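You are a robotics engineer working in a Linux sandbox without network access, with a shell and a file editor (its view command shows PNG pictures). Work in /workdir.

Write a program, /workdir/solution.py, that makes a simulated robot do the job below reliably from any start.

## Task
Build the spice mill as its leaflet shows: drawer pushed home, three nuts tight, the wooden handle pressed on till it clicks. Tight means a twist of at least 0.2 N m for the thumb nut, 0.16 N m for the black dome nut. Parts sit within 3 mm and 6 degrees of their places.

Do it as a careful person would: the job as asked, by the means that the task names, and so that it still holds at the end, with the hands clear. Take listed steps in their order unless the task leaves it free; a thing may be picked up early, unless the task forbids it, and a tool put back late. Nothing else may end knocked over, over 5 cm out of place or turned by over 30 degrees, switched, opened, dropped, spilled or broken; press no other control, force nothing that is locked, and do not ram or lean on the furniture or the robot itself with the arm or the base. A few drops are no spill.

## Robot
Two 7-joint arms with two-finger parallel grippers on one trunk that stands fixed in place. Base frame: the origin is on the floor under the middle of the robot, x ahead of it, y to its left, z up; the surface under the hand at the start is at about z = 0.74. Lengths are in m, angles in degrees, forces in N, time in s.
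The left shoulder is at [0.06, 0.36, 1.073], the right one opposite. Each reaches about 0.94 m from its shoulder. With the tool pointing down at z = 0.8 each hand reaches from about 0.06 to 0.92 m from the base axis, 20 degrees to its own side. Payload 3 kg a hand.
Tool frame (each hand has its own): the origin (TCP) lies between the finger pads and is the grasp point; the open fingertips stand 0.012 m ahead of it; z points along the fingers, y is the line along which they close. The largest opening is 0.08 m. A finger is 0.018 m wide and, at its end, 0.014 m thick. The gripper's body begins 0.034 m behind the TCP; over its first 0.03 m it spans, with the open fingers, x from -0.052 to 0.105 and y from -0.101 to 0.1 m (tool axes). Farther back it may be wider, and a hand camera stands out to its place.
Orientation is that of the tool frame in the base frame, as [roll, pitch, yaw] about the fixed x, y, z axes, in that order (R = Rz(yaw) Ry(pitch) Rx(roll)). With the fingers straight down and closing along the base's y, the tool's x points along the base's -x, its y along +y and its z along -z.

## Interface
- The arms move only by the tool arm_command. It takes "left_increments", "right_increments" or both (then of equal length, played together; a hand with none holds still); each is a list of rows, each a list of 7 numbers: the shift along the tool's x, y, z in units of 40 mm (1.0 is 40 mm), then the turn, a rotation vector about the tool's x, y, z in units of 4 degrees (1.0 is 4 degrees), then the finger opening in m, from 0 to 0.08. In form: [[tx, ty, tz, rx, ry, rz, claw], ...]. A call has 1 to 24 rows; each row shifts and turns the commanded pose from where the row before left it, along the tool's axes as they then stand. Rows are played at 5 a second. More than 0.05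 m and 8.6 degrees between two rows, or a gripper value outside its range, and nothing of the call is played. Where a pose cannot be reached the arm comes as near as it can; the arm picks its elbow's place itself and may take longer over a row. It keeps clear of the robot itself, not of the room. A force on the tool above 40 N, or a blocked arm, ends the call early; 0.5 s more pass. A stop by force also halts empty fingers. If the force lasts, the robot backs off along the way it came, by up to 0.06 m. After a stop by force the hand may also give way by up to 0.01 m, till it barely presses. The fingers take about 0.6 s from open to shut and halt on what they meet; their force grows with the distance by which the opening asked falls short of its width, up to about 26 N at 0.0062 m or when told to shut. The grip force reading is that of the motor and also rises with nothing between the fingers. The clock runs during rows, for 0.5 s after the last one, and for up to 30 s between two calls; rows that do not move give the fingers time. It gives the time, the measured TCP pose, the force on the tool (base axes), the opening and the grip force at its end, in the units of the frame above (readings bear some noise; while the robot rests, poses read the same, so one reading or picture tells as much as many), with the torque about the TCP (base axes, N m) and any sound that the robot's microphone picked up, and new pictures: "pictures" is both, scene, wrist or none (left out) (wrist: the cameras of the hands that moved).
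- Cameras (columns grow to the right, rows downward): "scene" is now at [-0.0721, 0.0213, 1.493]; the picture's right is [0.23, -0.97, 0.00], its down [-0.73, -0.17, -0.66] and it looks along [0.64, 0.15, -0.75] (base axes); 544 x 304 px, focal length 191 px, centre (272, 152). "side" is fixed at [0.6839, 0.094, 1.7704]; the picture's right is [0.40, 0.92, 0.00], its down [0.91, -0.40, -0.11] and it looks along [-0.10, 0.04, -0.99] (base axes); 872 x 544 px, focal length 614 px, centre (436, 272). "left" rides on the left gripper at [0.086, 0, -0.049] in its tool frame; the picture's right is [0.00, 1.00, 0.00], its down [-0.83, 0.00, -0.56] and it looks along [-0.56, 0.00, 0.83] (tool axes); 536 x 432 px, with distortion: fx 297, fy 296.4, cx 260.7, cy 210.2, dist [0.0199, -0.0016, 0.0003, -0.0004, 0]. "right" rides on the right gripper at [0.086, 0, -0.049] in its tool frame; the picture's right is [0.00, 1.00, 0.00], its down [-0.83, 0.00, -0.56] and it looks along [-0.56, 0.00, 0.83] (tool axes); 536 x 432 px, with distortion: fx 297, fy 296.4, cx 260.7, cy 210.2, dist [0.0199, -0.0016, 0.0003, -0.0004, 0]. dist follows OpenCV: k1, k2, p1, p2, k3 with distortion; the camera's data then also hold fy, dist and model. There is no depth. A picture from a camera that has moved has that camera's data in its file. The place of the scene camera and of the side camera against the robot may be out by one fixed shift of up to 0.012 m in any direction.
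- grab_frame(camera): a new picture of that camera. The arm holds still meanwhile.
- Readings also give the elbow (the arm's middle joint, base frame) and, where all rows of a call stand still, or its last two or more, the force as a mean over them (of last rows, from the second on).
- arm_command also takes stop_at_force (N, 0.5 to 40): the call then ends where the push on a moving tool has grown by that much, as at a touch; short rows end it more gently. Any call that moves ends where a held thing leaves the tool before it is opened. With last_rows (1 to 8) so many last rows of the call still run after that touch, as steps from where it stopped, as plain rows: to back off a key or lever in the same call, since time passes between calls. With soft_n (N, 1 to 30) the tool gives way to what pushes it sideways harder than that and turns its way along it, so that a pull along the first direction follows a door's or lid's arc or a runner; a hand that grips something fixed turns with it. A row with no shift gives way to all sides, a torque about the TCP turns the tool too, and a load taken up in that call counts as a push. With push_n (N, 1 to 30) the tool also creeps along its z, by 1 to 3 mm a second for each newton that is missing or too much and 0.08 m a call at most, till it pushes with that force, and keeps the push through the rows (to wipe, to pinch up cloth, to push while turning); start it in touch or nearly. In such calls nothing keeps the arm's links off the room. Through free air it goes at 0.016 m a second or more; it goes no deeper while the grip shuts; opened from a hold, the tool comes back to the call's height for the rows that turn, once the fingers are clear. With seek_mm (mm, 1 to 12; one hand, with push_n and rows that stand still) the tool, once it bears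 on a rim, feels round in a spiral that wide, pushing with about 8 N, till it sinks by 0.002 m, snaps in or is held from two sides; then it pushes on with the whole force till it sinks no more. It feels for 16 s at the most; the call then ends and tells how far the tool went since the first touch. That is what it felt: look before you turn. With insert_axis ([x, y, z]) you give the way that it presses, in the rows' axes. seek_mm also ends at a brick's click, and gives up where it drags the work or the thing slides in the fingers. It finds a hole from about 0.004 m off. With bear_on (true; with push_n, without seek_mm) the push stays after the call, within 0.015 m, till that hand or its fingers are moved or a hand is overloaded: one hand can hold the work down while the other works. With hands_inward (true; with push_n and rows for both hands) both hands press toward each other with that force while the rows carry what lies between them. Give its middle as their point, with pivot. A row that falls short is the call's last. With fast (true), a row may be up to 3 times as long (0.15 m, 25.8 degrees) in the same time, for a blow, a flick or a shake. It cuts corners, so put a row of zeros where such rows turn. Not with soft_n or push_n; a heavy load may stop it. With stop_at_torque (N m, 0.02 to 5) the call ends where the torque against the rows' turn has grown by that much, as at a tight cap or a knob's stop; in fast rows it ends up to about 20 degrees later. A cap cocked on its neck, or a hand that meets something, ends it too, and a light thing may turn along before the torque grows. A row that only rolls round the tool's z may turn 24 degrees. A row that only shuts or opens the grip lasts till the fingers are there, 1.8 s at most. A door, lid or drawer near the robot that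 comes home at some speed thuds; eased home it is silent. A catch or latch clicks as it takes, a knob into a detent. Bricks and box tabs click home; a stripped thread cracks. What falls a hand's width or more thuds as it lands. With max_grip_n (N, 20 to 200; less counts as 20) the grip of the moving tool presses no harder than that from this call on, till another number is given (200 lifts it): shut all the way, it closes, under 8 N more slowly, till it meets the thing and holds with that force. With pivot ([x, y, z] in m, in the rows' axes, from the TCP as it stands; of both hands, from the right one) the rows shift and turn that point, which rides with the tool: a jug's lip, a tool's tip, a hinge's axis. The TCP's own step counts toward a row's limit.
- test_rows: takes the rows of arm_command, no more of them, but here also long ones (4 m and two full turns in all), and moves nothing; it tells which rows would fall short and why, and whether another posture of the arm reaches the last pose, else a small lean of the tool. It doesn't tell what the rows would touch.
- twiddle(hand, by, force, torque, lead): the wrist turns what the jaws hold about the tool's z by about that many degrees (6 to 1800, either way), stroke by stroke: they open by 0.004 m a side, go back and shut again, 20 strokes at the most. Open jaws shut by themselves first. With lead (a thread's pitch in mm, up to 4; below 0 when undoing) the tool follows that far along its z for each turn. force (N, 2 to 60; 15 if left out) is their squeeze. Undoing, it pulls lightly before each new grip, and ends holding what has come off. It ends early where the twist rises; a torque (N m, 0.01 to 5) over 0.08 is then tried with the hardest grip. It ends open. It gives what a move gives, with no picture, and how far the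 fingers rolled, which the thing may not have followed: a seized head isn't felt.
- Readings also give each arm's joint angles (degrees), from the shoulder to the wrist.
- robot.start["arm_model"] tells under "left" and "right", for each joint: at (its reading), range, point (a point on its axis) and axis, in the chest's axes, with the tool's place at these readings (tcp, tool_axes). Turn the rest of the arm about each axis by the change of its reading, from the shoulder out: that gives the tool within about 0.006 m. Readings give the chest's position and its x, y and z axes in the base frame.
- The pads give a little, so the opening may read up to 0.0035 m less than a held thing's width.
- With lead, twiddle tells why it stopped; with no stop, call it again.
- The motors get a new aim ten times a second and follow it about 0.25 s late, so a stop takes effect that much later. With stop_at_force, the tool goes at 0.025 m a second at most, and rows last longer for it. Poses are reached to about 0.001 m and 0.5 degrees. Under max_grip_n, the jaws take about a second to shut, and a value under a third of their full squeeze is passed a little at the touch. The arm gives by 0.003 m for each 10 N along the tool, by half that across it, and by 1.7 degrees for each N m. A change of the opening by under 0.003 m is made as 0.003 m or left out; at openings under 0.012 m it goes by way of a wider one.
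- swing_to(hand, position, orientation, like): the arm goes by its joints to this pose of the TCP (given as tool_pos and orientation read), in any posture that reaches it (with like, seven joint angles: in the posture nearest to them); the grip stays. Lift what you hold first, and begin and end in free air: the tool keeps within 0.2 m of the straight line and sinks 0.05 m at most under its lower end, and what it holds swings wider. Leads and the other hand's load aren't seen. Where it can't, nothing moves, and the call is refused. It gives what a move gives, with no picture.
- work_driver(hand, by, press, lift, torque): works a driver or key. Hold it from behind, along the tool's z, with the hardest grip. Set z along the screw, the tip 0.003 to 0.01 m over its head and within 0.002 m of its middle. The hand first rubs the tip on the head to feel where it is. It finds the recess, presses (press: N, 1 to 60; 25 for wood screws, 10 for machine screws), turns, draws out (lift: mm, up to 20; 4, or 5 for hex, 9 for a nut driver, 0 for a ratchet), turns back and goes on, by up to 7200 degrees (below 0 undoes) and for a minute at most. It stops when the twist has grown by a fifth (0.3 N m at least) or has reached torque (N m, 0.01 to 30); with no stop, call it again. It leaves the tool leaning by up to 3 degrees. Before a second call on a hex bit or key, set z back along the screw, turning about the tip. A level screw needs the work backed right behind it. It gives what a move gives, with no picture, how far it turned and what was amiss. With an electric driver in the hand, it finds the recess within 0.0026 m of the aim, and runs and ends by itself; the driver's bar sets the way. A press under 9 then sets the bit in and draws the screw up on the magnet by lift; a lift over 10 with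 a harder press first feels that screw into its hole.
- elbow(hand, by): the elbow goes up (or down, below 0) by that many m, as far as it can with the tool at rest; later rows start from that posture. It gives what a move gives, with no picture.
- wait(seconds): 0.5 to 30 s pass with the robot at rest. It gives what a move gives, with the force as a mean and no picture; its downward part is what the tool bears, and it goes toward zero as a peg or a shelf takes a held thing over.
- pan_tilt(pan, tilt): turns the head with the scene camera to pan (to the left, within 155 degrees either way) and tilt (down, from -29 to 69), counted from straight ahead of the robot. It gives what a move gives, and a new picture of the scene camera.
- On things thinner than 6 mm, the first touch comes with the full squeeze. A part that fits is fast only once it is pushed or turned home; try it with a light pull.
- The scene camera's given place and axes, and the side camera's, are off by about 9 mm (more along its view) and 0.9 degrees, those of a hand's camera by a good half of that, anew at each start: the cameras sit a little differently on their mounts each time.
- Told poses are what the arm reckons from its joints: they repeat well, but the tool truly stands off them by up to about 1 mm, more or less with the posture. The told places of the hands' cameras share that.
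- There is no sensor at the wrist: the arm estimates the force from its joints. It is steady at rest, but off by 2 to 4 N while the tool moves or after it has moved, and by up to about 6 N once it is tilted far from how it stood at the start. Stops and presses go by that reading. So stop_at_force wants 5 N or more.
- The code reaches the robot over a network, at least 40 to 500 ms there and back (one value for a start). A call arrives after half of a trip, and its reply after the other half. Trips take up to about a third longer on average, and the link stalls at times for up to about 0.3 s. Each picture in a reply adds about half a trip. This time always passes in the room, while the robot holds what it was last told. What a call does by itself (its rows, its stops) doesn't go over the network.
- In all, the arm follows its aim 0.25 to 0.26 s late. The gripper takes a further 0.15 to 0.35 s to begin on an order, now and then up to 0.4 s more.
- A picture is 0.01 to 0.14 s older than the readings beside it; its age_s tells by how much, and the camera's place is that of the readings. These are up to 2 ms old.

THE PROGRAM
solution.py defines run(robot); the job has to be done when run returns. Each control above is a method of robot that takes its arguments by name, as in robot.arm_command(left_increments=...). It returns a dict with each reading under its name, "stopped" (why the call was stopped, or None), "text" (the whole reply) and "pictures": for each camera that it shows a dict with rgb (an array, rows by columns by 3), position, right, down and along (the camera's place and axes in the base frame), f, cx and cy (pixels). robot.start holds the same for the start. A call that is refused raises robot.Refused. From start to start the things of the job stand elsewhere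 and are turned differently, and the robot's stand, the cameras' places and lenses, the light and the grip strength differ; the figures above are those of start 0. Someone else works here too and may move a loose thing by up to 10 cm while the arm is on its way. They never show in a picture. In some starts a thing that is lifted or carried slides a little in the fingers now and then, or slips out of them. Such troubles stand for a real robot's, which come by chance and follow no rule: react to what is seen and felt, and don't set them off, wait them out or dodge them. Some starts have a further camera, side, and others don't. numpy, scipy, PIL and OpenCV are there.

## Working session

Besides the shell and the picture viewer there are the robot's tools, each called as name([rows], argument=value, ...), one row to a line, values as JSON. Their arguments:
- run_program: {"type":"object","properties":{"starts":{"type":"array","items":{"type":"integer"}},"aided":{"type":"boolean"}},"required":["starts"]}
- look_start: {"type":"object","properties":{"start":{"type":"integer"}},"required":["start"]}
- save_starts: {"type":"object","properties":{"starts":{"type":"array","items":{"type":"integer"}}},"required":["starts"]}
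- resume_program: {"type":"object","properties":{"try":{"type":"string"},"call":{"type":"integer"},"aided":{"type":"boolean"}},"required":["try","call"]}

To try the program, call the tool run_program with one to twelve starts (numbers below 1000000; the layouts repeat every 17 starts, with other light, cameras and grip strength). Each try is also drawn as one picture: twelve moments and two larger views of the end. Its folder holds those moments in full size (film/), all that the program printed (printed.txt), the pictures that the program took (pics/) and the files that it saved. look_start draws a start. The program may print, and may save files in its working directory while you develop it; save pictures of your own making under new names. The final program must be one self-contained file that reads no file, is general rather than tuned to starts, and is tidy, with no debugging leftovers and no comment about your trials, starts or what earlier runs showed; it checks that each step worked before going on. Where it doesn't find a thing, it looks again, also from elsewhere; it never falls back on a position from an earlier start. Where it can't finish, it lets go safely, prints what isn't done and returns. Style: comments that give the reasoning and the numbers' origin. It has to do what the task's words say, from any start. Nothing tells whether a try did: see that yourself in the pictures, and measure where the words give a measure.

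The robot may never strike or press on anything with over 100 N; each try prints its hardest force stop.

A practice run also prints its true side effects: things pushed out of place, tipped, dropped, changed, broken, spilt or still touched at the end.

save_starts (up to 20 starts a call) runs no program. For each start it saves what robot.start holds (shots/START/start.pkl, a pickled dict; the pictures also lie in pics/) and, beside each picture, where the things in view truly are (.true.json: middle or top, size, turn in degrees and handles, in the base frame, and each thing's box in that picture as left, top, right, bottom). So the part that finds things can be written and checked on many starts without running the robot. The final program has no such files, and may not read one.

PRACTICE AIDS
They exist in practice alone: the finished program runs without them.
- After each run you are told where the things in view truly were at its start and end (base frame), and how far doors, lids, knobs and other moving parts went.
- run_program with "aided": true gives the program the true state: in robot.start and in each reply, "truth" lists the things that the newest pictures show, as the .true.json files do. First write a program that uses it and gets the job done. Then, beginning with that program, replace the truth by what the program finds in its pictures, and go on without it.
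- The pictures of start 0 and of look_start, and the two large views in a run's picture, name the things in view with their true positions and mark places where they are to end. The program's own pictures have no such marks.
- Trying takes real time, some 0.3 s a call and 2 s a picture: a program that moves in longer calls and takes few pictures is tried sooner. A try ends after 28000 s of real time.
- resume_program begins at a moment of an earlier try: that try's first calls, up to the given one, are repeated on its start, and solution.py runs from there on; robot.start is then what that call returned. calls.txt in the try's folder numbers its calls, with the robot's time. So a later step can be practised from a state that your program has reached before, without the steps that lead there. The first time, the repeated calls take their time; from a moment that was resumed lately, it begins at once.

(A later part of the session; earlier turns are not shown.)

run_program(starts=[137,140,141,142,144,148,149,150], aided=true)

```text
start 137: the program ran to its end; ended at 1436 s after 656 calls; force stops 0; side effects: none; picture: runs/061_start137/film.png
truly, at the start (base frame, m): mill case middle [0.512, 0.049, 0.802], turned -165.0 degrees; mill drawer middle [0.701, 0.131, 0.758], turned -12.0 degrees; grinding ring middle [0.57, 0.183, 0.751], turned 152.0 degrees; mill spindle middle [0.566, 0.425, 0.792], turned 45.0 degrees; copper hopper middle [0.663, 0.462, 0.76], turned -14.0 degrees; bridge bar middle [0.597, -0.13, 0.758], turned -85.0 degrees; nylon washer middle [0.709, -0.09, 0.756], turned -85.0 degrees; steel collar middle [0.345, 0.35, 0.748], turned -6.0 degrees; red crank middle [0.492, -0.097, 0.751], turned 114.0 degrees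; thumb nut middle [0.616, 0.342, 0.747], turned 131.0 degrees; thumb nut middle [0.809, 0.394, 0.747], turned -124.0 degrees; black dome nut middle [0.598, 0.262, 0.751], turned 100.0 degrees; wooden crank handle middle [0.776, 0.009, 0.753], turned -95.0 degrees; brass post middle [0.5, -0.319, 0.787], turned -90.0 degrees; mill parts rest middle [0.652, -0.125, 0.747], turned -85.0 degrees; brass post middle [0.5, -0.363, 0.787], turned -90.0 degrees
truly, at the end (base frame, m): mill case middle [0.481, 0.047, 0.802], turned 31.0 degrees; mill drawer middle [0.507, 0.062, 0.77], turned 31.0 degrees; grinding ring middle [0.481, 0.047, 0.807], turned 137.0 degrees; mill spindle middle [0.48, 0.046, 0.843], turned -60.0 degrees; copper hopper middle [0.481, 0.047, 0.824], turned 31.0 degrees; bridge bar middle [0.48, 0.046, 0.849], turned 31.0 degrees; nylon washer middle [0.48, 0.046, 0.855], turned -68.0 degrees; steel collar middle [0.48, 0.046, 0.865], turned -22.0 degrees; red crank middle [0.513, 0.067, 0.883], turned 33.0 degrees; thumb nut middle [0.535, 0.079, 0.86], turned 66.0 degrees; thumb nut middle [0.427, 0.014, 0.86], turned 172.0 degrees; black dome nut middle [0.48, 0.046, 0.894], turned 36.0 degrees; wooden crank handle middle [0.55, 0.091, 0.894], turned 19.0 degrees; brass post middle [0.5, -0.363, 0.787], turned -90.0 degrees; brass post middle [0.5, -0.319, 0.787], turned -90.0 degrees; brass post middle [0.5, -0.407, 0.787], turned -90.0 degrees
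The mill is built. 656 calls, t=1436, cpu 167

start 140: the program ran to its end; ended at 1458 s after 611 calls; force stops 0; side effects: none; picture: runs/061_start140/film.png
truly, at the start (base frame, m): mill case middle [0.484, 0.02, 0.802], turned -120.0 degrees; mill drawer middle [0.44, -0.174, 0.758], turned -59.0 degrees; grinding ring middle [0.623, 0.046, 0.751], turned -143.0 degrees; mill spindle middle [0.445, 0.212, 0.792], turned -26.0 degrees; copper hopper middle [0.569, 0.223, 0.76], turned -116.0 degrees; bridge bar middle [0.616, -0.161, 0.758], turned -81.0 degrees; nylon washer middle [0.725, -0.115, 0.756], turned -81.0 degrees; steel collar middle [0.724, 0.455, 0.748], turned -14.0 degrees; red crank middle [0.784, -0.188, 0.751], turned -120.0 degrees; thumb nut middle [0.642, 0.329, 0.747], turned -89.0 degrees; thumb nut middle [0.75, 0.015, 0.747], turned -37.0 degrees; black dome nut middle [0.67, 0.402, 0.751], turned -59.0 degrees; wooden crank handle middle [0.702, 0.098, 0.753], turned 118.0 degrees; spindle holder middle [0.505, 0.35, 0.749], turned -90.0 degrees; mill parts rest middle [0.67, -0.153, 0.747], turned -81.0 degrees; brass post middle [0.5, -0.319, 0.787], turned -90.0 degrees
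truly, at the end (base frame, m): mill case middle [0.483, 0.02, 0.802], turned -120.0 degrees; mill drawer middle [0.467, -0.006, 0.77], turned -120.0 degrees; grinding ring middle [0.484, 0.02, 0.807], turned -82.0 degrees; mill spindle middle [0.484, 0.021, 0.843], turned -122.0 degrees; copper hopper middle [0.484, 0.018, 0.824], turned -130.0 degrees; bridge bar middle [0.483, 0.02, 0.849], turned 60.0 degrees; nylon washer middle [0.483, 0.02, 0.855], turned -53.0 degrees; steel collar middle [0.484, 0.02, 0.865], turned -75.0 degrees; red crank middle [0.464, -0.012, 0.883], turned -121.0 degrees; thumb nut middle [0.452, -0.034, 0.86], turned -171.0 degrees; thumb nut middle [0.515, 0.075, 0.86], turned -40.0 degrees; black dome nut middle [0.484, 0.021, 0.894], turned 177.0 degrees; wooden crank handle middle [0.442, -0.05, 0.894], turned -31.0 degrees; brass post middle [0.5, -0.363, 0.787], turned -90.0 degrees; brass post middle [0.5, -0.319, 0.787], turned -90.0 degrees; brass post middle [0.5, -0.407, 0.787], turned -90.0 degrees
The mill is built. 611 calls, t=1458, cpu 139

start 141: the program ran to its end; ended at 1751 s after 796 calls; force stops 0; side effects: none; picture: runs/061_start141/film.png
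truly, at the start (base frame, m): mill case middle [0.51, -0.015, 0.802], turned 1.0 degrees; mill drawer middle [0.415, 0.21, 0.758], turned -95.0 degrees; grinding ring middle [0.662, 0.349, 0.751], turned -114.0 degrees; mill spindle middle [0.556, 0.363, 0.792], turned -174.0 degrees; copper hopper middle [0.693, 0.13, 0.76], turned -175.0 degrees; bridge bar middle [0.626, -0.148, 0.758], turned -91.0 degrees; nylon washer middle [0.741, -0.121, 0.756], turned -91.0 degrees; steel collar middle [0.642, 0.22, 0.748], turned -61.0 degrees; red crank middle [0.725, -0.074, 0.751], turned -149.0 degrees; thumb nut middle [0.411, 0.472, 0.747], turned -54.0 degrees; thumb nut middle [0.764, 0.282, 0.747], turned 68.0 degrees; black dome nut middle [0.531, 0.206, 0.751], turned 154.0 degrees; wooden crank handle middle [0.642, 0.044, 0.753], turned 69.0 degrees; spindle holder middle [0.505, 0.35, 0.749], turned -90.0 degrees; brass post middle [0.5, -0.319, 0.787], turned -90.0 degrees; mill parts rest middle [0.681, -0.149, 0.747], turned -91.0 degrees
truly, at the end (base frame, m): mill case middle [0.42, -0.013, 0.802], turned 1.0 degrees; mill drawer middle [0.45, -0.013, 0.77], turned 1.0 degrees; grinding ring middle [0.419, -0.014, 0.807], turned 18.0 degrees; mill spindle middle [0.419, -0.013, 0.843], turned -178.0 degrees; copper hopper middle [0.419, -0.014, 0.824], turned -128.0 degrees; bridge bar middle [0.419, -0.013, 0.849], turned 1.0 degrees; nylon washer middle [0.419, -0.014, 0.855], turned -59.0 degrees; steel collar middle [0.419, -0.014, 0.865], turned -89.0 degrees; red crank middle [0.458, -0.013, 0.883], turned 0.0 degrees; thumb nut middle [0.357, -0.015, 0.86], turned 111.0 degrees; thumb nut middle [0.483, -0.012, 0.86], turned 4.0 degrees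; black dome nut middle [0.419, -0.013, 0.894], turned 168.0 degrees; wooden crank handle middle [0.501, -0.013, 0.894], turned 23.0 degrees; brass post middle [0.5, -0.363, 0.787], turned -90.0 degrees; brass post middle [0.5, -0.319, 0.787], turned -90.0 degrees; brass post middle [0.5, -0.407, 0.787], turned -90.0 degrees
Attempt 1 at the ring failed: the ring slipped out of the fingers.
Attempt 1 at the bar failed: the bar slipped out of the fingers.
Attempt 1 at the handle failed: the handle slipped out of the fingers.
Attempt 2 at the handle failed: the right arm's swing ended early: stopped (right hand): the held thing left the tool; the commanded pose is now the measured one.
The mill is built. 796 calls, t=1751, cpu 217

start 142: the program ran to its end; ended at 1748 s after 861 calls; force stops 0; side effects: none; picture: runs/061_start142/film.png
truly, at the start (base frame, m): mill case middle [0.551, 0.094, 0.802], turned 6.0 degrees; mill drawer middle [0.762, 0.077, 0.758], turned -84.0 degrees; grinding ring middle [0.361, 0.152, 0.751], turned -131.0 degrees; mill spindle middle [0.7, 0.439, 0.792], turned -148.0 degrees; copper hopper middle [0.743, 0.253, 0.76], turned 13.0 degrees; bridge bar middle [0.553, -0.17, 0.758], turned -69.0 degrees; nylon washer middle [0.649, -0.101, 0.756], turned -69.0 degrees; steel collar middle [0.381, 0.301, 0.748], turned 57.0 degrees; red crank middle [0.495, -0.018, 0.751], turned 160.0 degrees; thumb nut middle [0.774, 0.429, 0.747], turned 71.0 degrees; thumb nut middle [0.499, 0.465, 0.747], turned 136.0 degrees; black dome nut middle [0.64, 0.394, 0.751], turned 90.0 degrees; wooden crank handle middle [0.637, 0.226, 0.753], turned 49.0 degrees; spindle holder middle [0.505, 0.35, 0.749], turned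 -90.0 degrees; mill parts rest middle [0.604, -0.15, 0.747], turned -69.0 degrees; brass post middle [0.5, -0.319, 0.787], turned -90.0 degrees
truly, at the end (base frame, m): mill case middle [0.465, 0.119, 0.802], turned 60.0 degrees; mill drawer middle [0.48, 0.146, 0.77], turned 60.0 degrees; grinding ring middle [0.464, 0.12, 0.807], turned -73.0 degrees; mill spindle middle [0.465, 0.119, 0.843], turned -117.0 degrees; copper hopper middle [0.463, 0.12, 0.824], turned 87.0 degrees; bridge bar middle [0.465, 0.12, 0.849], turned 60.0 degrees; nylon washer middle [0.465, 0.119, 0.855], turned 42.0 degrees; steel collar middle [0.464, 0.119, 0.865], turned 58.0 degrees; red crank middle [0.484, 0.153, 0.883], turned 60.0 degrees; thumb nut middle [0.497, 0.174, 0.86], turned 35.0 degrees; thumb nut middle [0.433, 0.065, 0.86], turned 70.0 degrees; black dome nut middle [0.465, 0.12, 0.894], turned 86.0 degrees; wooden crank handle middle [0.506, 0.191, 0.894], turned 50.0 degrees; brass post middle [0.5, -0.363, 0.787], turned -90.0 degrees; brass post middle [0.5, -0.319, 0.787], turned -90.0 degrees; brass post middle [0.5, -0.407, 0.787], turned -90.0 degrees
Attempt 1 at the washer failed: the washer slipped out of the fingers.
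Attempt 1 at the dome failed: the dome slipped out of the fingers.
Attempt 2 at the dome failed: the fingers closed to 0.0 mm, which is not the dome's width.
The mill is built. 861 calls, t=1748, cpu 240

start 144: the program ran to its end; ended at 1481 s after 583 calls; force stops 0; side effects: none; picture: runs/061_start144/film.png
truly, at the start (base frame, m): mill case middle [0.601, 0.123, 0.802], turned -85.0 degrees; mill drawer middle [0.457, -0.146, 0.758], turned -130.0 degrees; grinding ring middle [0.58, -0.011, 0.751], turned 8.0 degrees; mill spindle middle [0.489, 0.146, 0.792], turned 105.0 degrees; copper hopper middle [0.612, 0.316, 0.76], turned -108.0 degrees; bridge bar middle [0.597, -0.133, 0.758], turned -107.0 degrees; nylon washer middle [0.715, -0.139, 0.756], turned -107.0 degrees; steel collar middle [0.706, 0.325, 0.748], turned -3.0 degrees; red crank middle [0.733, 0.151, 0.751], turned 174.0 degrees; thumb nut middle [0.709, 0.125, 0.747], turned -122.0 degrees; thumb nut middle [0.747, 0.477, 0.747], turned 54.0 degrees; black dome nut middle [0.682, 0.005, 0.751], turned 150.0 degrees; wooden crank handle middle [0.495, -0.034, 0.753], turned -70.0 degrees; brass post middle [0.5, -0.319, 0.787], turned -90.0 degrees; mill parts rest middle [0.649, -0.149, 0.747], turned -107.0 degrees; red tealight middle [0.585, -0.34, 0.748], turned -90.0 degrees
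truly, at the end (base frame, m): mill case middle [0.406, 0.137, 0.802], turned -90.0 degrees; mill drawer middle [0.406, 0.106, 0.77], turned -90.0 degrees; grinding ring middle [0.406, 0.136, 0.807], turned 23.0 degrees; mill spindle middle [0.406, 0.138, 0.843], turned -90.0 degrees; copper hopper middle [0.406, 0.136, 0.824], turned -47.0 degrees; bridge bar middle [0.406, 0.138, 0.849], turned -90.0 degrees; nylon washer middle [0.406, 0.138, 0.855], turned -63.0 degrees; steel collar middle [0.405, 0.138, 0.865], turned -35.0 degrees; red crank middle [0.406, 0.1, 0.883], turned -89.0 degrees; thumb nut middle [0.406, 0.074, 0.86], turned -170.0 degrees; thumb nut middle [0.406, 0.2, 0.86], turned 9.0 degrees; black dome nut middle [0.406, 0.138, 0.895], turned -54.0 degrees; wooden crank handle middle [0.407, 0.056, 0.894], turned -40.0 degrees; brass post middle [0.5, -0.363, 0.787], turned -90.0 degrees; brass post middle [0.5, -0.319, 0.787], turned -90.0 degrees; brass post middle [0.5, -0.407, 0.787], turned -90.0 degrees
The mill is built. 583 calls, t=1481, cpu 158

start 148: the program ran to its end; ended at 775 s after 433 calls; force stops 0; side effects: none; picture: runs/061_start148/film.png
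truly, at the start (base frame, m): mill case middle [0.488, 0.128, 0.802], turned 59.0 degrees; mill drawer middle [0.481, -0.208, 0.758], turned -115.0 degrees; grinding ring middle [0.48, 0.292, 0.751], turned 85.0 degrees; mill spindle middle [0.74, 0.174, 0.792], turned 45.0 degrees; copper hopper middle [0.721, 0.284, 0.76], turned -105.0 degrees; bridge bar middle [0.641, -0.165, 0.758], turned -75.0 degrees; nylon washer middle [0.744, -0.107, 0.756], turned -75.0 degrees; steel collar middle [0.423, 0.282, 0.748], turned -50.0 degrees; red crank middle [0.46, -0.062, 0.751], turned 167.0 degrees; thumb nut middle [0.812, 0.398, 0.747], turned 0.0 degrees; thumb nut middle [0.62, 0.095, 0.747], turned 10.0 degrees; black dome nut middle [0.606, 0.043, 0.751], turned 79.0 degrees; wooden crank handle middle [0.735, -0.038, 0.753], turned 176.0 degrees; mill parts rest middle [0.694, -0.151, 0.747], turned -75.0 degrees; brass post middle [0.55, -0.319, 0.787], turned -90.0 degrees; brass post middle [0.55, -0.363, 0.787], turned -90.0 degrees
truly, at the end (base frame, m): mill case middle [0.405, 0.09, 0.802], turned 45.0 degrees; mill drawer middle [0.427, 0.112, 0.77], turned 45.0 degrees; grinding ring middle [0.406, 0.09, 0.807], turned 39.0 degrees; mill spindle middle [0.406, 0.09, 0.843], turned 30.0 degrees; copper hopper middle [0.721, 0.284, 0.76], turned -105.0 degrees; bridge bar middle [0.641, -0.165, 0.758], turned -75.0 degrees; nylon washer middle [0.744, -0.107, 0.756], turned -75.0 degrees; steel collar middle [0.423, 0.282, 0.748], turned -50.0 degrees; red crank middle [0.46, -0.062, 0.751], turned 167.0 degrees; thumb nut middle [0.812, 0.398, 0.747], turned 0.0 degrees; thumb nut middle [0.62, 0.095, 0.747], turned 10.0 degrees; black dome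 nut middle [0.606, 0.043, 0.751], turned 79.0 degrees; wooden crank handle middle [0.735, -0.038, 0.753], turned 176.0 degrees; brass post middle [0.55, -0.363, 0.787], turned -90.0 degrees; brass post middle [0.55, -0.319, 0.787], turned -90.0 degrees; brass post middle [0.55, -0.407, 0.787], turned -90.0 degrees
Attempt 1 at the hopper failed: no hand can get at the hopper.
Attempt 2 at the hopper failed: no hand can get at the hopper.
Attempt 3 at the hopper failed: no hand can get at the spindle.
Attempt 4 at the hopper failed: the spindle is not where it was.
Attempt 5 at the hopper failed: the spindle is not where it was.
Attempt 6 at the hopper failed: the spindle is not where it was.
Not done: hopper, bar, nut, nut, washer, collar, crank, dome, handle 433 calls, t=775, cpu 333

start 149: the program did not end by itself; ended at 333 s after 212 calls; force stops 0; side effects: none; picture: runs/061_start149/film.png
truly, at the start (base frame, m): mill case middle [0.432, 0.025, 0.802], turned 89.0 degrees; mill drawer middle [0.461, 0.19, 0.758], turned -43.0 degrees; grinding ring middle [0.431, 0.361, 0.751], turned 80.0 degrees; mill spindle middle [0.759, 0.534, 0.792], turned 91.0 degrees; copper hopper middle [0.493, 0.504, 0.76], turned -52.0 degrees; bridge bar middle [0.621, -0.109, 0.758], turned -58.0 degrees; nylon washer middle [0.704, -0.024, 0.756], turned -58.0 degrees; steel collar middle [0.638, 0.44, 0.748], turned 142.0 degrees; red crank middle [0.772, 0.095, 0.751], turned -125.0 degrees; thumb nut middle [0.637, 0.183, 0.747], turned 180.0 degrees; thumb nut middle [0.715, 0.395, 0.747], turned 161.0 degrees; black dome nut middle [0.792, 0.215, 0.751], turned 71.0 degrees; wooden crank handle middle [0.677, 0.262, 0.753], turned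 -47.0 degrees; spindle holder middle [0.555, 0.4, 0.749], turned -90.0 degrees; mill parts rest middle [0.668, -0.081, 0.747], turned -58.0 degrees; brass post middle [0.55, -0.269, 0.787], turned -90.0 degrees
truly, at the end (base frame, m): mill case middle [0.432, 0.024, 0.802], turned 89.0 degrees; mill drawer middle [0.433, 0.055, 0.77], turned 89.0 degrees; grinding ring middle [0.432, 0.024, 0.807], turned 123.0 degrees; mill spindle middle [0.432, 0.024, 0.843], turned -1.0 degrees; copper hopper middle [0.432, 0.023, 0.824], turned -98.0 degrees; bridge bar middle [0.432, 0.024, 0.849], turned 89.0 degrees; nylon washer middle [0.704, -0.024, 0.756], turned -58.0 degrees; steel collar middle [0.638, 0.44, 0.748], turned 142.0 degrees; red crank middle [0.772, 0.095, 0.751], turned -125.0 degrees; thumb nut middle [0.637, 0.183, 0.747], turned 180.0 degrees; thumb nut middle [0.715, 0.395, 0.747], turned 161.0 degrees; black dome nut middle [0.792, 0.215, 0.751], turned 71.0 degrees; wooden crank handle middle [0.677, 0.262, 0.753], turned -47.0 degrees; mill parts rest middle [0.668, -0.081, 0.747], turned -58.0 degrees; spindle holder middle [0.555, 0.4, 0.749], turned -90.0 degrees; brass post middle [0.55, -0.269, 0.787], turned -90.0 degrees

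start 150: the program did not end by itself; ended at 584 s after 340 calls; force stops 0; side effects: none; picture: runs/061_start150/film.png
truly, at the start (base frame, m): mill case middle [0.63, 0.177, 0.802], turned 0.0 degrees; mill drawer middle [0.358, -0.016, 0.758], turned 174.0 degrees; grinding ring middle [0.717, 0.477, 0.751], turned -167.0 degrees; mill spindle middle [0.759, 0.163, 0.792], turned -27.0 degrees; copper hopper middle [0.656, 0.305, 0.76], turned -98.0 degrees; bridge bar middle [0.652, -0.144, 0.758], turned -91.0 degrees; nylon washer middle [0.768, -0.116, 0.756], turned -91.0 degrees; steel collar middle [0.642, 0.392, 0.748], turned 167.0 degrees; red crank middle [0.578, 0.023, 0.751], turned -103.0 degrees; thumb nut middle [0.552, 0.496, 0.747], turned 1.0 degrees; thumb nut middle [0.48, 0.458, 0.747], turned 144.0 degrees; black dome nut middle [0.512, 0.097, 0.751], turned -176.0 degrees; wooden crank handle middle [0.474, -0.093, 0.753], turned -164.0 degrees; mill parts rest middle [0.707, -0.145, 0.747], turned -91.0 degrees; brass post middle [0.5, -0.319, 0.787], turned -90.0 degrees; spindle holder middle [0.505, 0.35, 0.749], turned -90.0 degrees
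truly, at the end (base frame, m): mill case middle [0.587, 0.195, 0.802], turned -60.0 degrees; mill drawer middle [0.601, 0.168, 0.77], turned -60.0 degrees; grinding ring middle [0.587, 0.194, 0.807], turned 87.0 degrees; mill spindle middle [0.586, 0.195, 0.843], turned -42.0 degrees; copper hopper middle [0.588, 0.193, 0.824], turned -128.0 degrees; bridge bar middle [0.587, 0.194, 0.849], turned -61.0 degrees; nylon washer middle [0.768, -0.116, 0.756], turned -91.0 degrees; steel collar middle [0.642, 0.392, 0.748], turned 167.0 degrees; red crank middle [0.578, 0.023, 0.751], turned -103.0 degrees; thumb nut middle [0.552, 0.496, 0.747], turned 1.0 degrees; thumb nut middle [0.528, 0.401, 0.754], turned -174.0 degrees; black dome nut middle [0.512, 0.097, 0.751], turned -176.0 degrees; wooden crank handle middle [0.474, -0.093, 0.753], turned -164.0 degrees; spindle holder middle [0.505, 0.35, 0.749], turned -90.0 degrees; brass post middle [0.5, -0.363, 0.787], turned -90.0 degrees; brass post middle [0.5, -0.319, 0.787], turned -90.0 degrees
Attempt 1 at the nut failed: the nut slipped out of the fingers.
Attempt 2 at the nut failed: the nut slipped out of the fingers.
```

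```bash
cd /workdir; dmesg 2>/dev/null | grep -i -E "oom|killed" | tail -5; for s in 149 150; do echo "## $s"; ls -la --time-style=full-iso runs/061_start$s | cut -c24-100 | grep -E "log.txt|state0|calls|printed"; tail -5 runs/061_start$s/log.txt | cut -c1-160; tail -3 runs/061_start$s/calls.txt; cat runs/061_start$s/printed.txt; done; ls -la --time-style=full-iso runs/061_start1*/log.txt | cut -c24-120; echo; sed -n '/== .* spindle/,$p' runs/061_start148/log.txt | cut -c1-150
```

```text
## 149
ent    4554 1970-01-01 00:00:00.000000000 +0000 calls.txt
ent    3356 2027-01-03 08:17:40.300702290 +0000 log.txt
ent       0 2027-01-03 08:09:56.390094151 +0000 printed.txt
ent 1523897 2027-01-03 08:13:18.946616518 +0000 state0.pkl
   #188 measure barx1 1v edge 0.83 col 0.94 ok err [0.5, -0.0, 0.0] yaw -0.5 tilt 0/0
  #192 took bar right lean 15 width 21.5 cost 0.3
   #206 measure casex5 1v edge 0.78 col 0.77 ok err [1.1, -0.1, 0.1] yaw 0.1 tilt 0/0
   #206 in hand [-0.8, 0.0, 0.1] [-0.1, -0.3, 0.1] ev 0.69 err [0.6, 1.0, -1.0] yaw 0.1 tilt 0/0
    #209 feel short 1.9
210 330.9 s arm_command
211 333.1 s arm_command
212 333.2 s grab_frame
## 150
ent    7442 1970-01-01 00:00:00.000000000 +0000 calls.txt
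ent    4888 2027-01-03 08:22:53.692106959 +0000 log.txt
ent     130 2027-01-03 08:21:57.311253601 +0000 printed.txt
ent 1523975 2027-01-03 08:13:22.774643100 +0000 state0.pkl
    #291 swing_to left [-0.9, -0.8, 0.2] stopped (left hand): the held thing left the tool; the commanded pose is now the measured one  
PRINT Attempt 2 at the nut failed: the nut slipped out of the fingers.
   #337 measure casex6 5v edge 0.53 col 0.59 ok err [-0.2, -0.9, -0.0] yaw -0.7 tilt 0/0
  #337 survey missing [] [0.587 0.194] -61
== #337 t=556 nut
338 581.0 s swing_to
339 584.1 s swing_to
340 584.2 s grab_frame
Attempt 1 at the nut failed: the nut slipped out of the fingers.
Attempt 2 at the nut failed: the nut slipped out of the fingers.
t 14946 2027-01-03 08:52:47.396172517 +0000 runs/061_start137/log.txt
t 14588 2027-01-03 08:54:31.144176309 +0000 runs/061_start140/log.txt
t 16864 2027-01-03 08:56:42.064181094 +0000 runs/061_start141/log.txt
t 16564 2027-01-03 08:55:31.745732001 +0000 runs/061_start142/log.txt
t 14346 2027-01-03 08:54:54.360177158 +0000 runs/061_start144/log.txt
t  5007 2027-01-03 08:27:02.390637947 +0000 runs/061_start148/log.txt
t  3356 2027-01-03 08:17:40.300702290 +0000 runs/061_start149/log.txt
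t  4888 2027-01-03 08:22:53.692106959 +0000 runs/061_start150/log.txt

== #142 t=254 spindle
   #145 measure spindlex1 1v edge 0.56 col 0.75 ok err [-0.4, -0.0, -0.3] tilt 0/0
  #149 took spindle left lean 0 width 8.1 cost 0.1
   #160 measure casex3 1v edge 0.67 col 0.41 ok err [0.3, 0.1, -0.9] yaw -0.6 tilt 0/0
   #160 in hand [0.0, -0.1, -0.2] [0.1, -1.1, 0.1] ev 0.41 err [-0.5, -0.1, -1.3] tilt 1/0
    #162 feel short 1.0
   #165 measure casex4 1v edge 0.70 col 0.46 ok err [-0.3, 0.1, -1.6] yaw -0.4 tilt 0/0
   #165 measure spindlex1 1v edge 0.59 col 0.40 ok err [-1.2, 0.2, -2.8] tilt 0/0
   inspect spindle [0.2, -0.0, -1.0]
== #165 t=288 hopper
PRINT Attempt 1 at the hopper failed: no hand can get at the hopper.
   #211 measure casex4 5v edge 0.62 col 0.56 ok err [-0.3, -0.3, 0.0] yaw -0.3 tilt 0/0
  #211 survey missing [] [0.405 0.09 ] 45
== #211 t=340 hopper
  #219 examined hopper err [-0.6, 0.5, 0.0] tilt 0/0 heading 0
PRINT Attempt 2 at the hopper failed: no hand can get at the hopper.
   #264 measure casex4 5v edge 0.62 col 0.53 ok err [-0.3, -0.2, 0.0] yaw -0.2 tilt 0/0
  #264 survey missing [] [0.405 0.09 ] 45
== #264 t=420 hopper
== #264 t=420 spindle
   #268 measure spindlex1 1v edge 0.28 col 0.61 ok err [455.6, 179.9, -93.3] tilt 98/0
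  #268 examined spindle err [455.6, 179.9, -93.3] tilt 98/0 heading -86
PRINT Attempt 3 at the hopper failed: no hand can get at the spindle.
   #313 measure casex3 5v edge 0.61 col 0.58 ok err [-0.4, -0.5, 0.0] yaw -0.3 tilt 0/0
  #313 survey missing ['spindle'] [0.405 0.09 ] 45
== #313 t=510 hopper
== #313 t=510 spindle
   #316 measure casex3 1v edge 0.62 col 0.76 ok err [-0.9, 0.5, -0.8] yaw -0.3 tilt 0/0
   #326 measure spindlex1 3v edge 0.18 col 0.39 NO err [5.0, -71.6, -93.3] tilt 98/0
PRINT Attempt 4 at the hopper failed: the spindle is not where it was.
   #371 measure casex3 5v edge 0.63 col 0.59 ok err [-0.4, -0.6, -0.8] yaw -0.3 tilt 0/0
  #371 survey missing [] [0.405 0.089] 45
== #371 t=628 hopper
== #371 t=628 spindle
   #375 measure spindlex1 1v edge 0.35 col 0.27 ok err [433.5, 193.3, -54.1] tilt 24/0
  #375 examined spindle err [433.5, 193.3, -54.1] tilt 24/0 heading 146
   #378 measure spindlex1 1v edge 0.02 col 0.29 NO err [433.5, 193.3, -54.1] tilt 24/0
PRINT Attempt 5 at the hopper failed: the spindle is not where it was.
   #424 measure casex3 5v edge 0.63 col 0.57 ok err [-0.2, -0.5, 0.0] yaw -0.2 tilt 0/0
  #424 survey missing [] [0.405 0.09 ] 45
== #424 t=715 hopper
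== #424 t=715 spindle
   #427 measure spindlex1 1v edge 0.50 col 0.48 ok err [451.7, 182.2, -54.1] tilt 24/0
  #427 examined spindle err [451.7, 182.2, -54.1] tilt 24/0 heading -89
   #432 measure spindlex1 1v edge 0.08 col 0.45 NO err [451.7, 182.2, -54.1] tilt 24/0
PRINT Attempt 6 at the hopper failed: the spindle is not where it was.
PRINT Not done: hopper, bar, nut, nut, washer, collar, crank, dome, handle 433 calls, t=775, cpu 333
```

```bash
cd /workdir; ls; ls dev src; wc -l src/*; cat dev/mk2.sh; cat dev/h2.py
```

```text
cache
dev
pics
runs
shots
solution.py
src
start0
tt.py
dev:
base0.py
c1.py
c2.py
c3.py
cal.py
e1.py
ed.py
emb.py
f1.py
f2.py
f3.py
fit0.py
fk.py
g1.py
g2.py
g3.py
gaps.py
gchk.py
h1.py
h2.py
hd.py
head0.py
hs.py
ih.py
ih2.py
k.py
k1.py
k2.py
kin0.py
lib.py
m0.py
m1.py
m2.py
m3.py
m4.py
m5.py
mem.py
mk.sh
mk2.sh
nu.py
o1.py
o2.py
o3.py
o_state.py
old_wfit.py
op1.py
p1.py
p2.py
p3.py
p4.py
p5.py
p6.py
p7.py
parts0.py
plot.py
q.py
s1.py
s2.py
s3.py
seat.py
short.sh
sim.py
simall.sh
st1.py
sv.py
t1.py
t10.py
t11.py
t12.py
t13.py
t14.py
t15.py
t16.py
t17.py
t18.py
t2.py
t3.py
t4.py
t40.py
t5.py
t6.py
t7.py
t8.py
t9.py
tr.py
tv.py
u.py
v1.py
v10.py
v11.py
v12.py
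v13.py
v15.py
v16.py
v17.py
v18.py
v2.py
v20.py
v21.py
v22.py
v23.py
v3.py
v4.py
v5.py
v6.py
v7.py
v8.py
v9.py
w1.py
w2.py
w3.py
wall.py
wall2.py
x1.py

src:
a_head.py
b_geom.py
c_shape.py
d_parts.py
e_view.py
e_wfit.py
e_xfind.py
f_arm.py
g_room.py
h_plan.py
i_job.py
j_build.py
    29 src/a_head.py
    96 src/b_geom.py
   167 src/c_shape.py
   190 src/d_parts.py
   156 src/e_view.py
   154 src/e_wfit.py
   148 src/e_xfind.py
   214 src/f_arm.py
   146 src/g_room.py
   247 src/h_plan.py
   335 src/i_job.py
   325 src/j_build.py
  2207 total
#!/bin/sh
cd /workdir; for f in src/*.py; do cat $f; echo; echo; done > solution.py; for f in "$@"; do cat dev/$f >> solution.py; done


# ---- dev harness: logs belief against truth
import pickle, time, traceback, builtins
LOG = open('log.txt', 'w')
def L(*a): builtins.print(*a, file=LOG, flush=True)
def print(*a): L('PRINT', *a); builtins.print(*a)
NM={'case':'mill case','drawer':'mill drawer','ring':'grinding ring','spindle':'mill spindle','hopper':'copper hopper','bar':'bridge bar','washer':'nylon washer','collar':'steel collar','crank':'red crank','nut':'thumb nut','dome':'black dome nut','handle':'wooden crank handle','rest':'mill parts rest','holder':'spindle holder'}
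class Spy:
    def __init__(s, r): s.r=r; s.start=r.start; s.Refused=r.Refused; s.n=N0; s.pics={}; s.truth=[]; s.last=r.start
    def __getattr__(s, k):
        def f(**kw):
            try: R=getattr(s.r,k)(**kw)
            except s.Refused as e: L('REFUSED',k,e); raise
            s.n+=1
            if R.get('truth'): s.truth=R['truth']
            if k!='grab_frame': s.last=R
            else: s.pics[kw['camera']]=s.pics.get(kw['camera'],0)+1
            h=kw.get('hand') or ('left' if 'left_increments' in kw else 'right')
            st=R.get('stopped')
            if k!='grab_frame': TRACE.append((s.n,k,h,R[h+'_joint angles'],R[h+'_tool_pos'],R[h+'_elbow'],R[h+'_contact_force'],kw.get('like'),st))
            if k=='twiddle' or (st and 'force on the tool changed' not in st) or R.get('heard') or 'push_n' in kw:
                L(f'    #{s.n}',k,h,R.get(h+'_contact_force'),st and st[:110],R.get('heard') or '',R.get('fingers rolled',''))
            return R
        return f
def vs(spy, t, frame=None):
    c=[x for x in spy.truth if x['name']==NM[t.name]]
    if not c: return 'no truth'
    x=min(c,key=lambda x:norm(np.array(x['centre'])-t.middle)); d=(t.middle-x['centre'])*1e3
    out=f"err {d.round(1).tolist()}"
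    if t.kind.period: out+=f" yaw {wrap(yaw_of(t.pose)-x['yaw'],t.kind.period):.1f}"
    return out+f" tilt {tilt_of(t.pose):.0f}/{x['tilt']}"
def wrapm(cls, name, after):
    old=getattr(cls,name)
    def f(self,*a,**k):
        r=old(self,*a,**k); after(self,r,*a,**k); return r
    setattr(cls,name,f)
SPY=None; N0=0; STATE=None; VIEWS=[]; TRACE=[]
def m_after(self,r,things,views,*a,**k):
    if len(views)>1 and r and things[0].name!='case': return
    e=[evidence(things,views,self.others(*things),t) for t in(1,0)]
    L(f'   #{SPY.n} measure {things[0].name}x{len(things)} {len(views)}v edge {e[0]:.2f} col {e[1]/(e[0]+1e-9):.2f} {"ok" if r else "NO"}',vs(SPY,things[0]))
wrapm(Builder,'measure',m_after)
def yaws():
    t={x['name']:x['yaw'] for x in SPY.truth}; d,s,c,m=(t.get(n,np.nan) for n in('black dome nut','mill spindle','red crank','mill case'))
    return f'd-s {wrap(d-s):.0f} s-c {wrap(s-c,90):.0f} c-m {wrap(c-m):.0f}'
wrapm(Builder,'examine',lambda s,r,p: L(f'  #{SPY.n} examined {p.name}',vs(SPY,p),f'heading {yaw_of(p.pose@ry(-45)):.0f}'))
wrapm(Builder,'see_crank',lambda s,r,*a: L('   crank',round(s.crank_heading,1),yaws()))
wrapm(Builder,'inspect',lambda s,r,arm,step: L('   inspect',step.kind.name,r.round(1).tolist()))
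wrapm(Builder,'survey',lambda s,r: L(f'  #{SPY.n} survey missing',[k.name for k in KINDS.values() if sum(t.kind is k for t in s.others())<k.count],s.case[:2,3].round(3),round(yaw_of(s.case))))
wrapm(Builder,'take',lambda s,r,part,grasp,way: L(f'  #{SPY.n} took {part.name} {r.side} lean {tilt_of(r.tool@DOWN):.0f} width {r.opening*1e3:.1f} cost {way.cost:.1f}'))
wrapm(Builder,'set_down',lambda s,r,*a: L(f'  #{SPY.n} set down'))
wrapm(Builder,'case_move',lambda s,r: L('  case move',r and (r[2][-1][:2,3].round(3),round(yaw_of(r[2][-1])),r[1].arm.side)))
wrapm(Arm,'feel',lambda s,r,*a,**k: r>.0005 and L(f'    #{SPY.n} feel short {r*1e3:.1f}'))
_fit=fit
def fit(things,views,doubt,others=(),frame=None):
    T=things[0].pose; _fit(things,views,doubt,others,frame)
    if len(views)==1:
        VIEWS.append((SPY.n,views[0].arm.side,views[0].pose,[(t.name,t.pose) for t in things],T,dict(opening=views[0].arm.opening,others=[(t.name,t.pose) for t in others])))
        if frame is not None and any(a.load is things[0] for a in B.arms):
            D=inv(frame)@things[0].pose@inv(T)@frame; L(f'   #{SPY.n} in hand',(D[:3,3]*1e3).round(1).tolist(),np.degrees(rotvec(D)).round(1).tolist(),f'ev {evidence(things,views,others):.2f}',vs(SPY,things[0]))
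def keep(self,step):
    st=dict(n=SPY.n,things=[(t.name,t.pose) for t in self.things],mill=[(t.name,t.pose) for t in self.mill],table=self.table,scenery=self.scenery,
            arms=[(a.mount,a.cast,a.cameras,a.claw,a.shoulder) for a in self.arms],step=STEPS.index(step))
    pickle.dump(st,open(f'state{st["step"]}.pkl','wb'))
_build=Builder.build
def build(self,step):
    L(f'== #{SPY.n} t={SPY.last["t"]:.0f}',step.kind.name)
    if not self.failures: keep(self,step)
    return _build(self,step)
Builder.build=build
_rows=Arm.rows
def rows(self,poses,**k):
    r=_rows(self,poses,**k)
    if len(poses) in(6,8) and self.claw==0 and not self.load and not k and len(B.mill)==12: L(f'    #{SPY.n} wrench',round(B.mill[-1].turned),np.dot(self.reading.get(B.other_arm(self).side+'_mean force',[0,0,0]),B.fitted('crank').pose[:3,1]*.0835).round(2),self.joints.round().astype(int).tolist())
    return r
Arm.rows=rows
wrapm(Builder,'move_case',lambda s,r,*a: L('  case moved',s.case[:2,3].round(3),round(yaw_of(s.case),1)))
TOPPLE={}
_take=Builder.take
def take(self,part,grasp,way):
    arm=_take(self,part,grasp,way)
    if part.name in TOPPLE:
        a,z=TOPPLE.pop(part.name); R=self.relief()
        if a: self.go(cheapest(R.way(arm,[shift(*arm.tool[:3,3])@mm(z=z)@rz(h)@ry(a)@DOWN],.06) for h in HEADINGS))
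        else: arm.move(mm(z=z)@arm.tool)
        arm.claw=.06; arm.load=None; arm.rows([arm.tool]*6); arm.move(mm(z=30)@arm.tool); raise Trouble('test drop')
    return arm
Builder.take=take
def run(robot):
    global SPY,B
    SPY=Spy(robot); B=Builder(SPY); left=list(STEPS); t0=time.process_time()
    try:
        if STATE:
            B.things,B.mill=([Thing(KINDS[n],T) for n,T in STATE[k]] for k in('things','mill')); B.table,B.scenery=STATE['table'],STATE['scenery']
            for a,x in zip(B.arms,STATE['arms']): a.mount,a.cast,a.cameras,a.claw,a.shoulder=x
            left=left[STATE['step']:]
        while left and B.persist(left[0]): left.pop(0)
        B.rest()
        print("Not done: " + ", ".join(step.kind.name for step in left) if left else "The mill is built.", f'{SPY.n} calls, t={SPY.last["t"]:.0f}, cpu {time.process_time()-t0:.0f}')
    except Exception: print(traceback.format_exc()[-900:])
    pickle.dump(VIEWS,open('views.pkl','wb')); pickle.dump(TRACE,open('trace.pkl','wb'))
```

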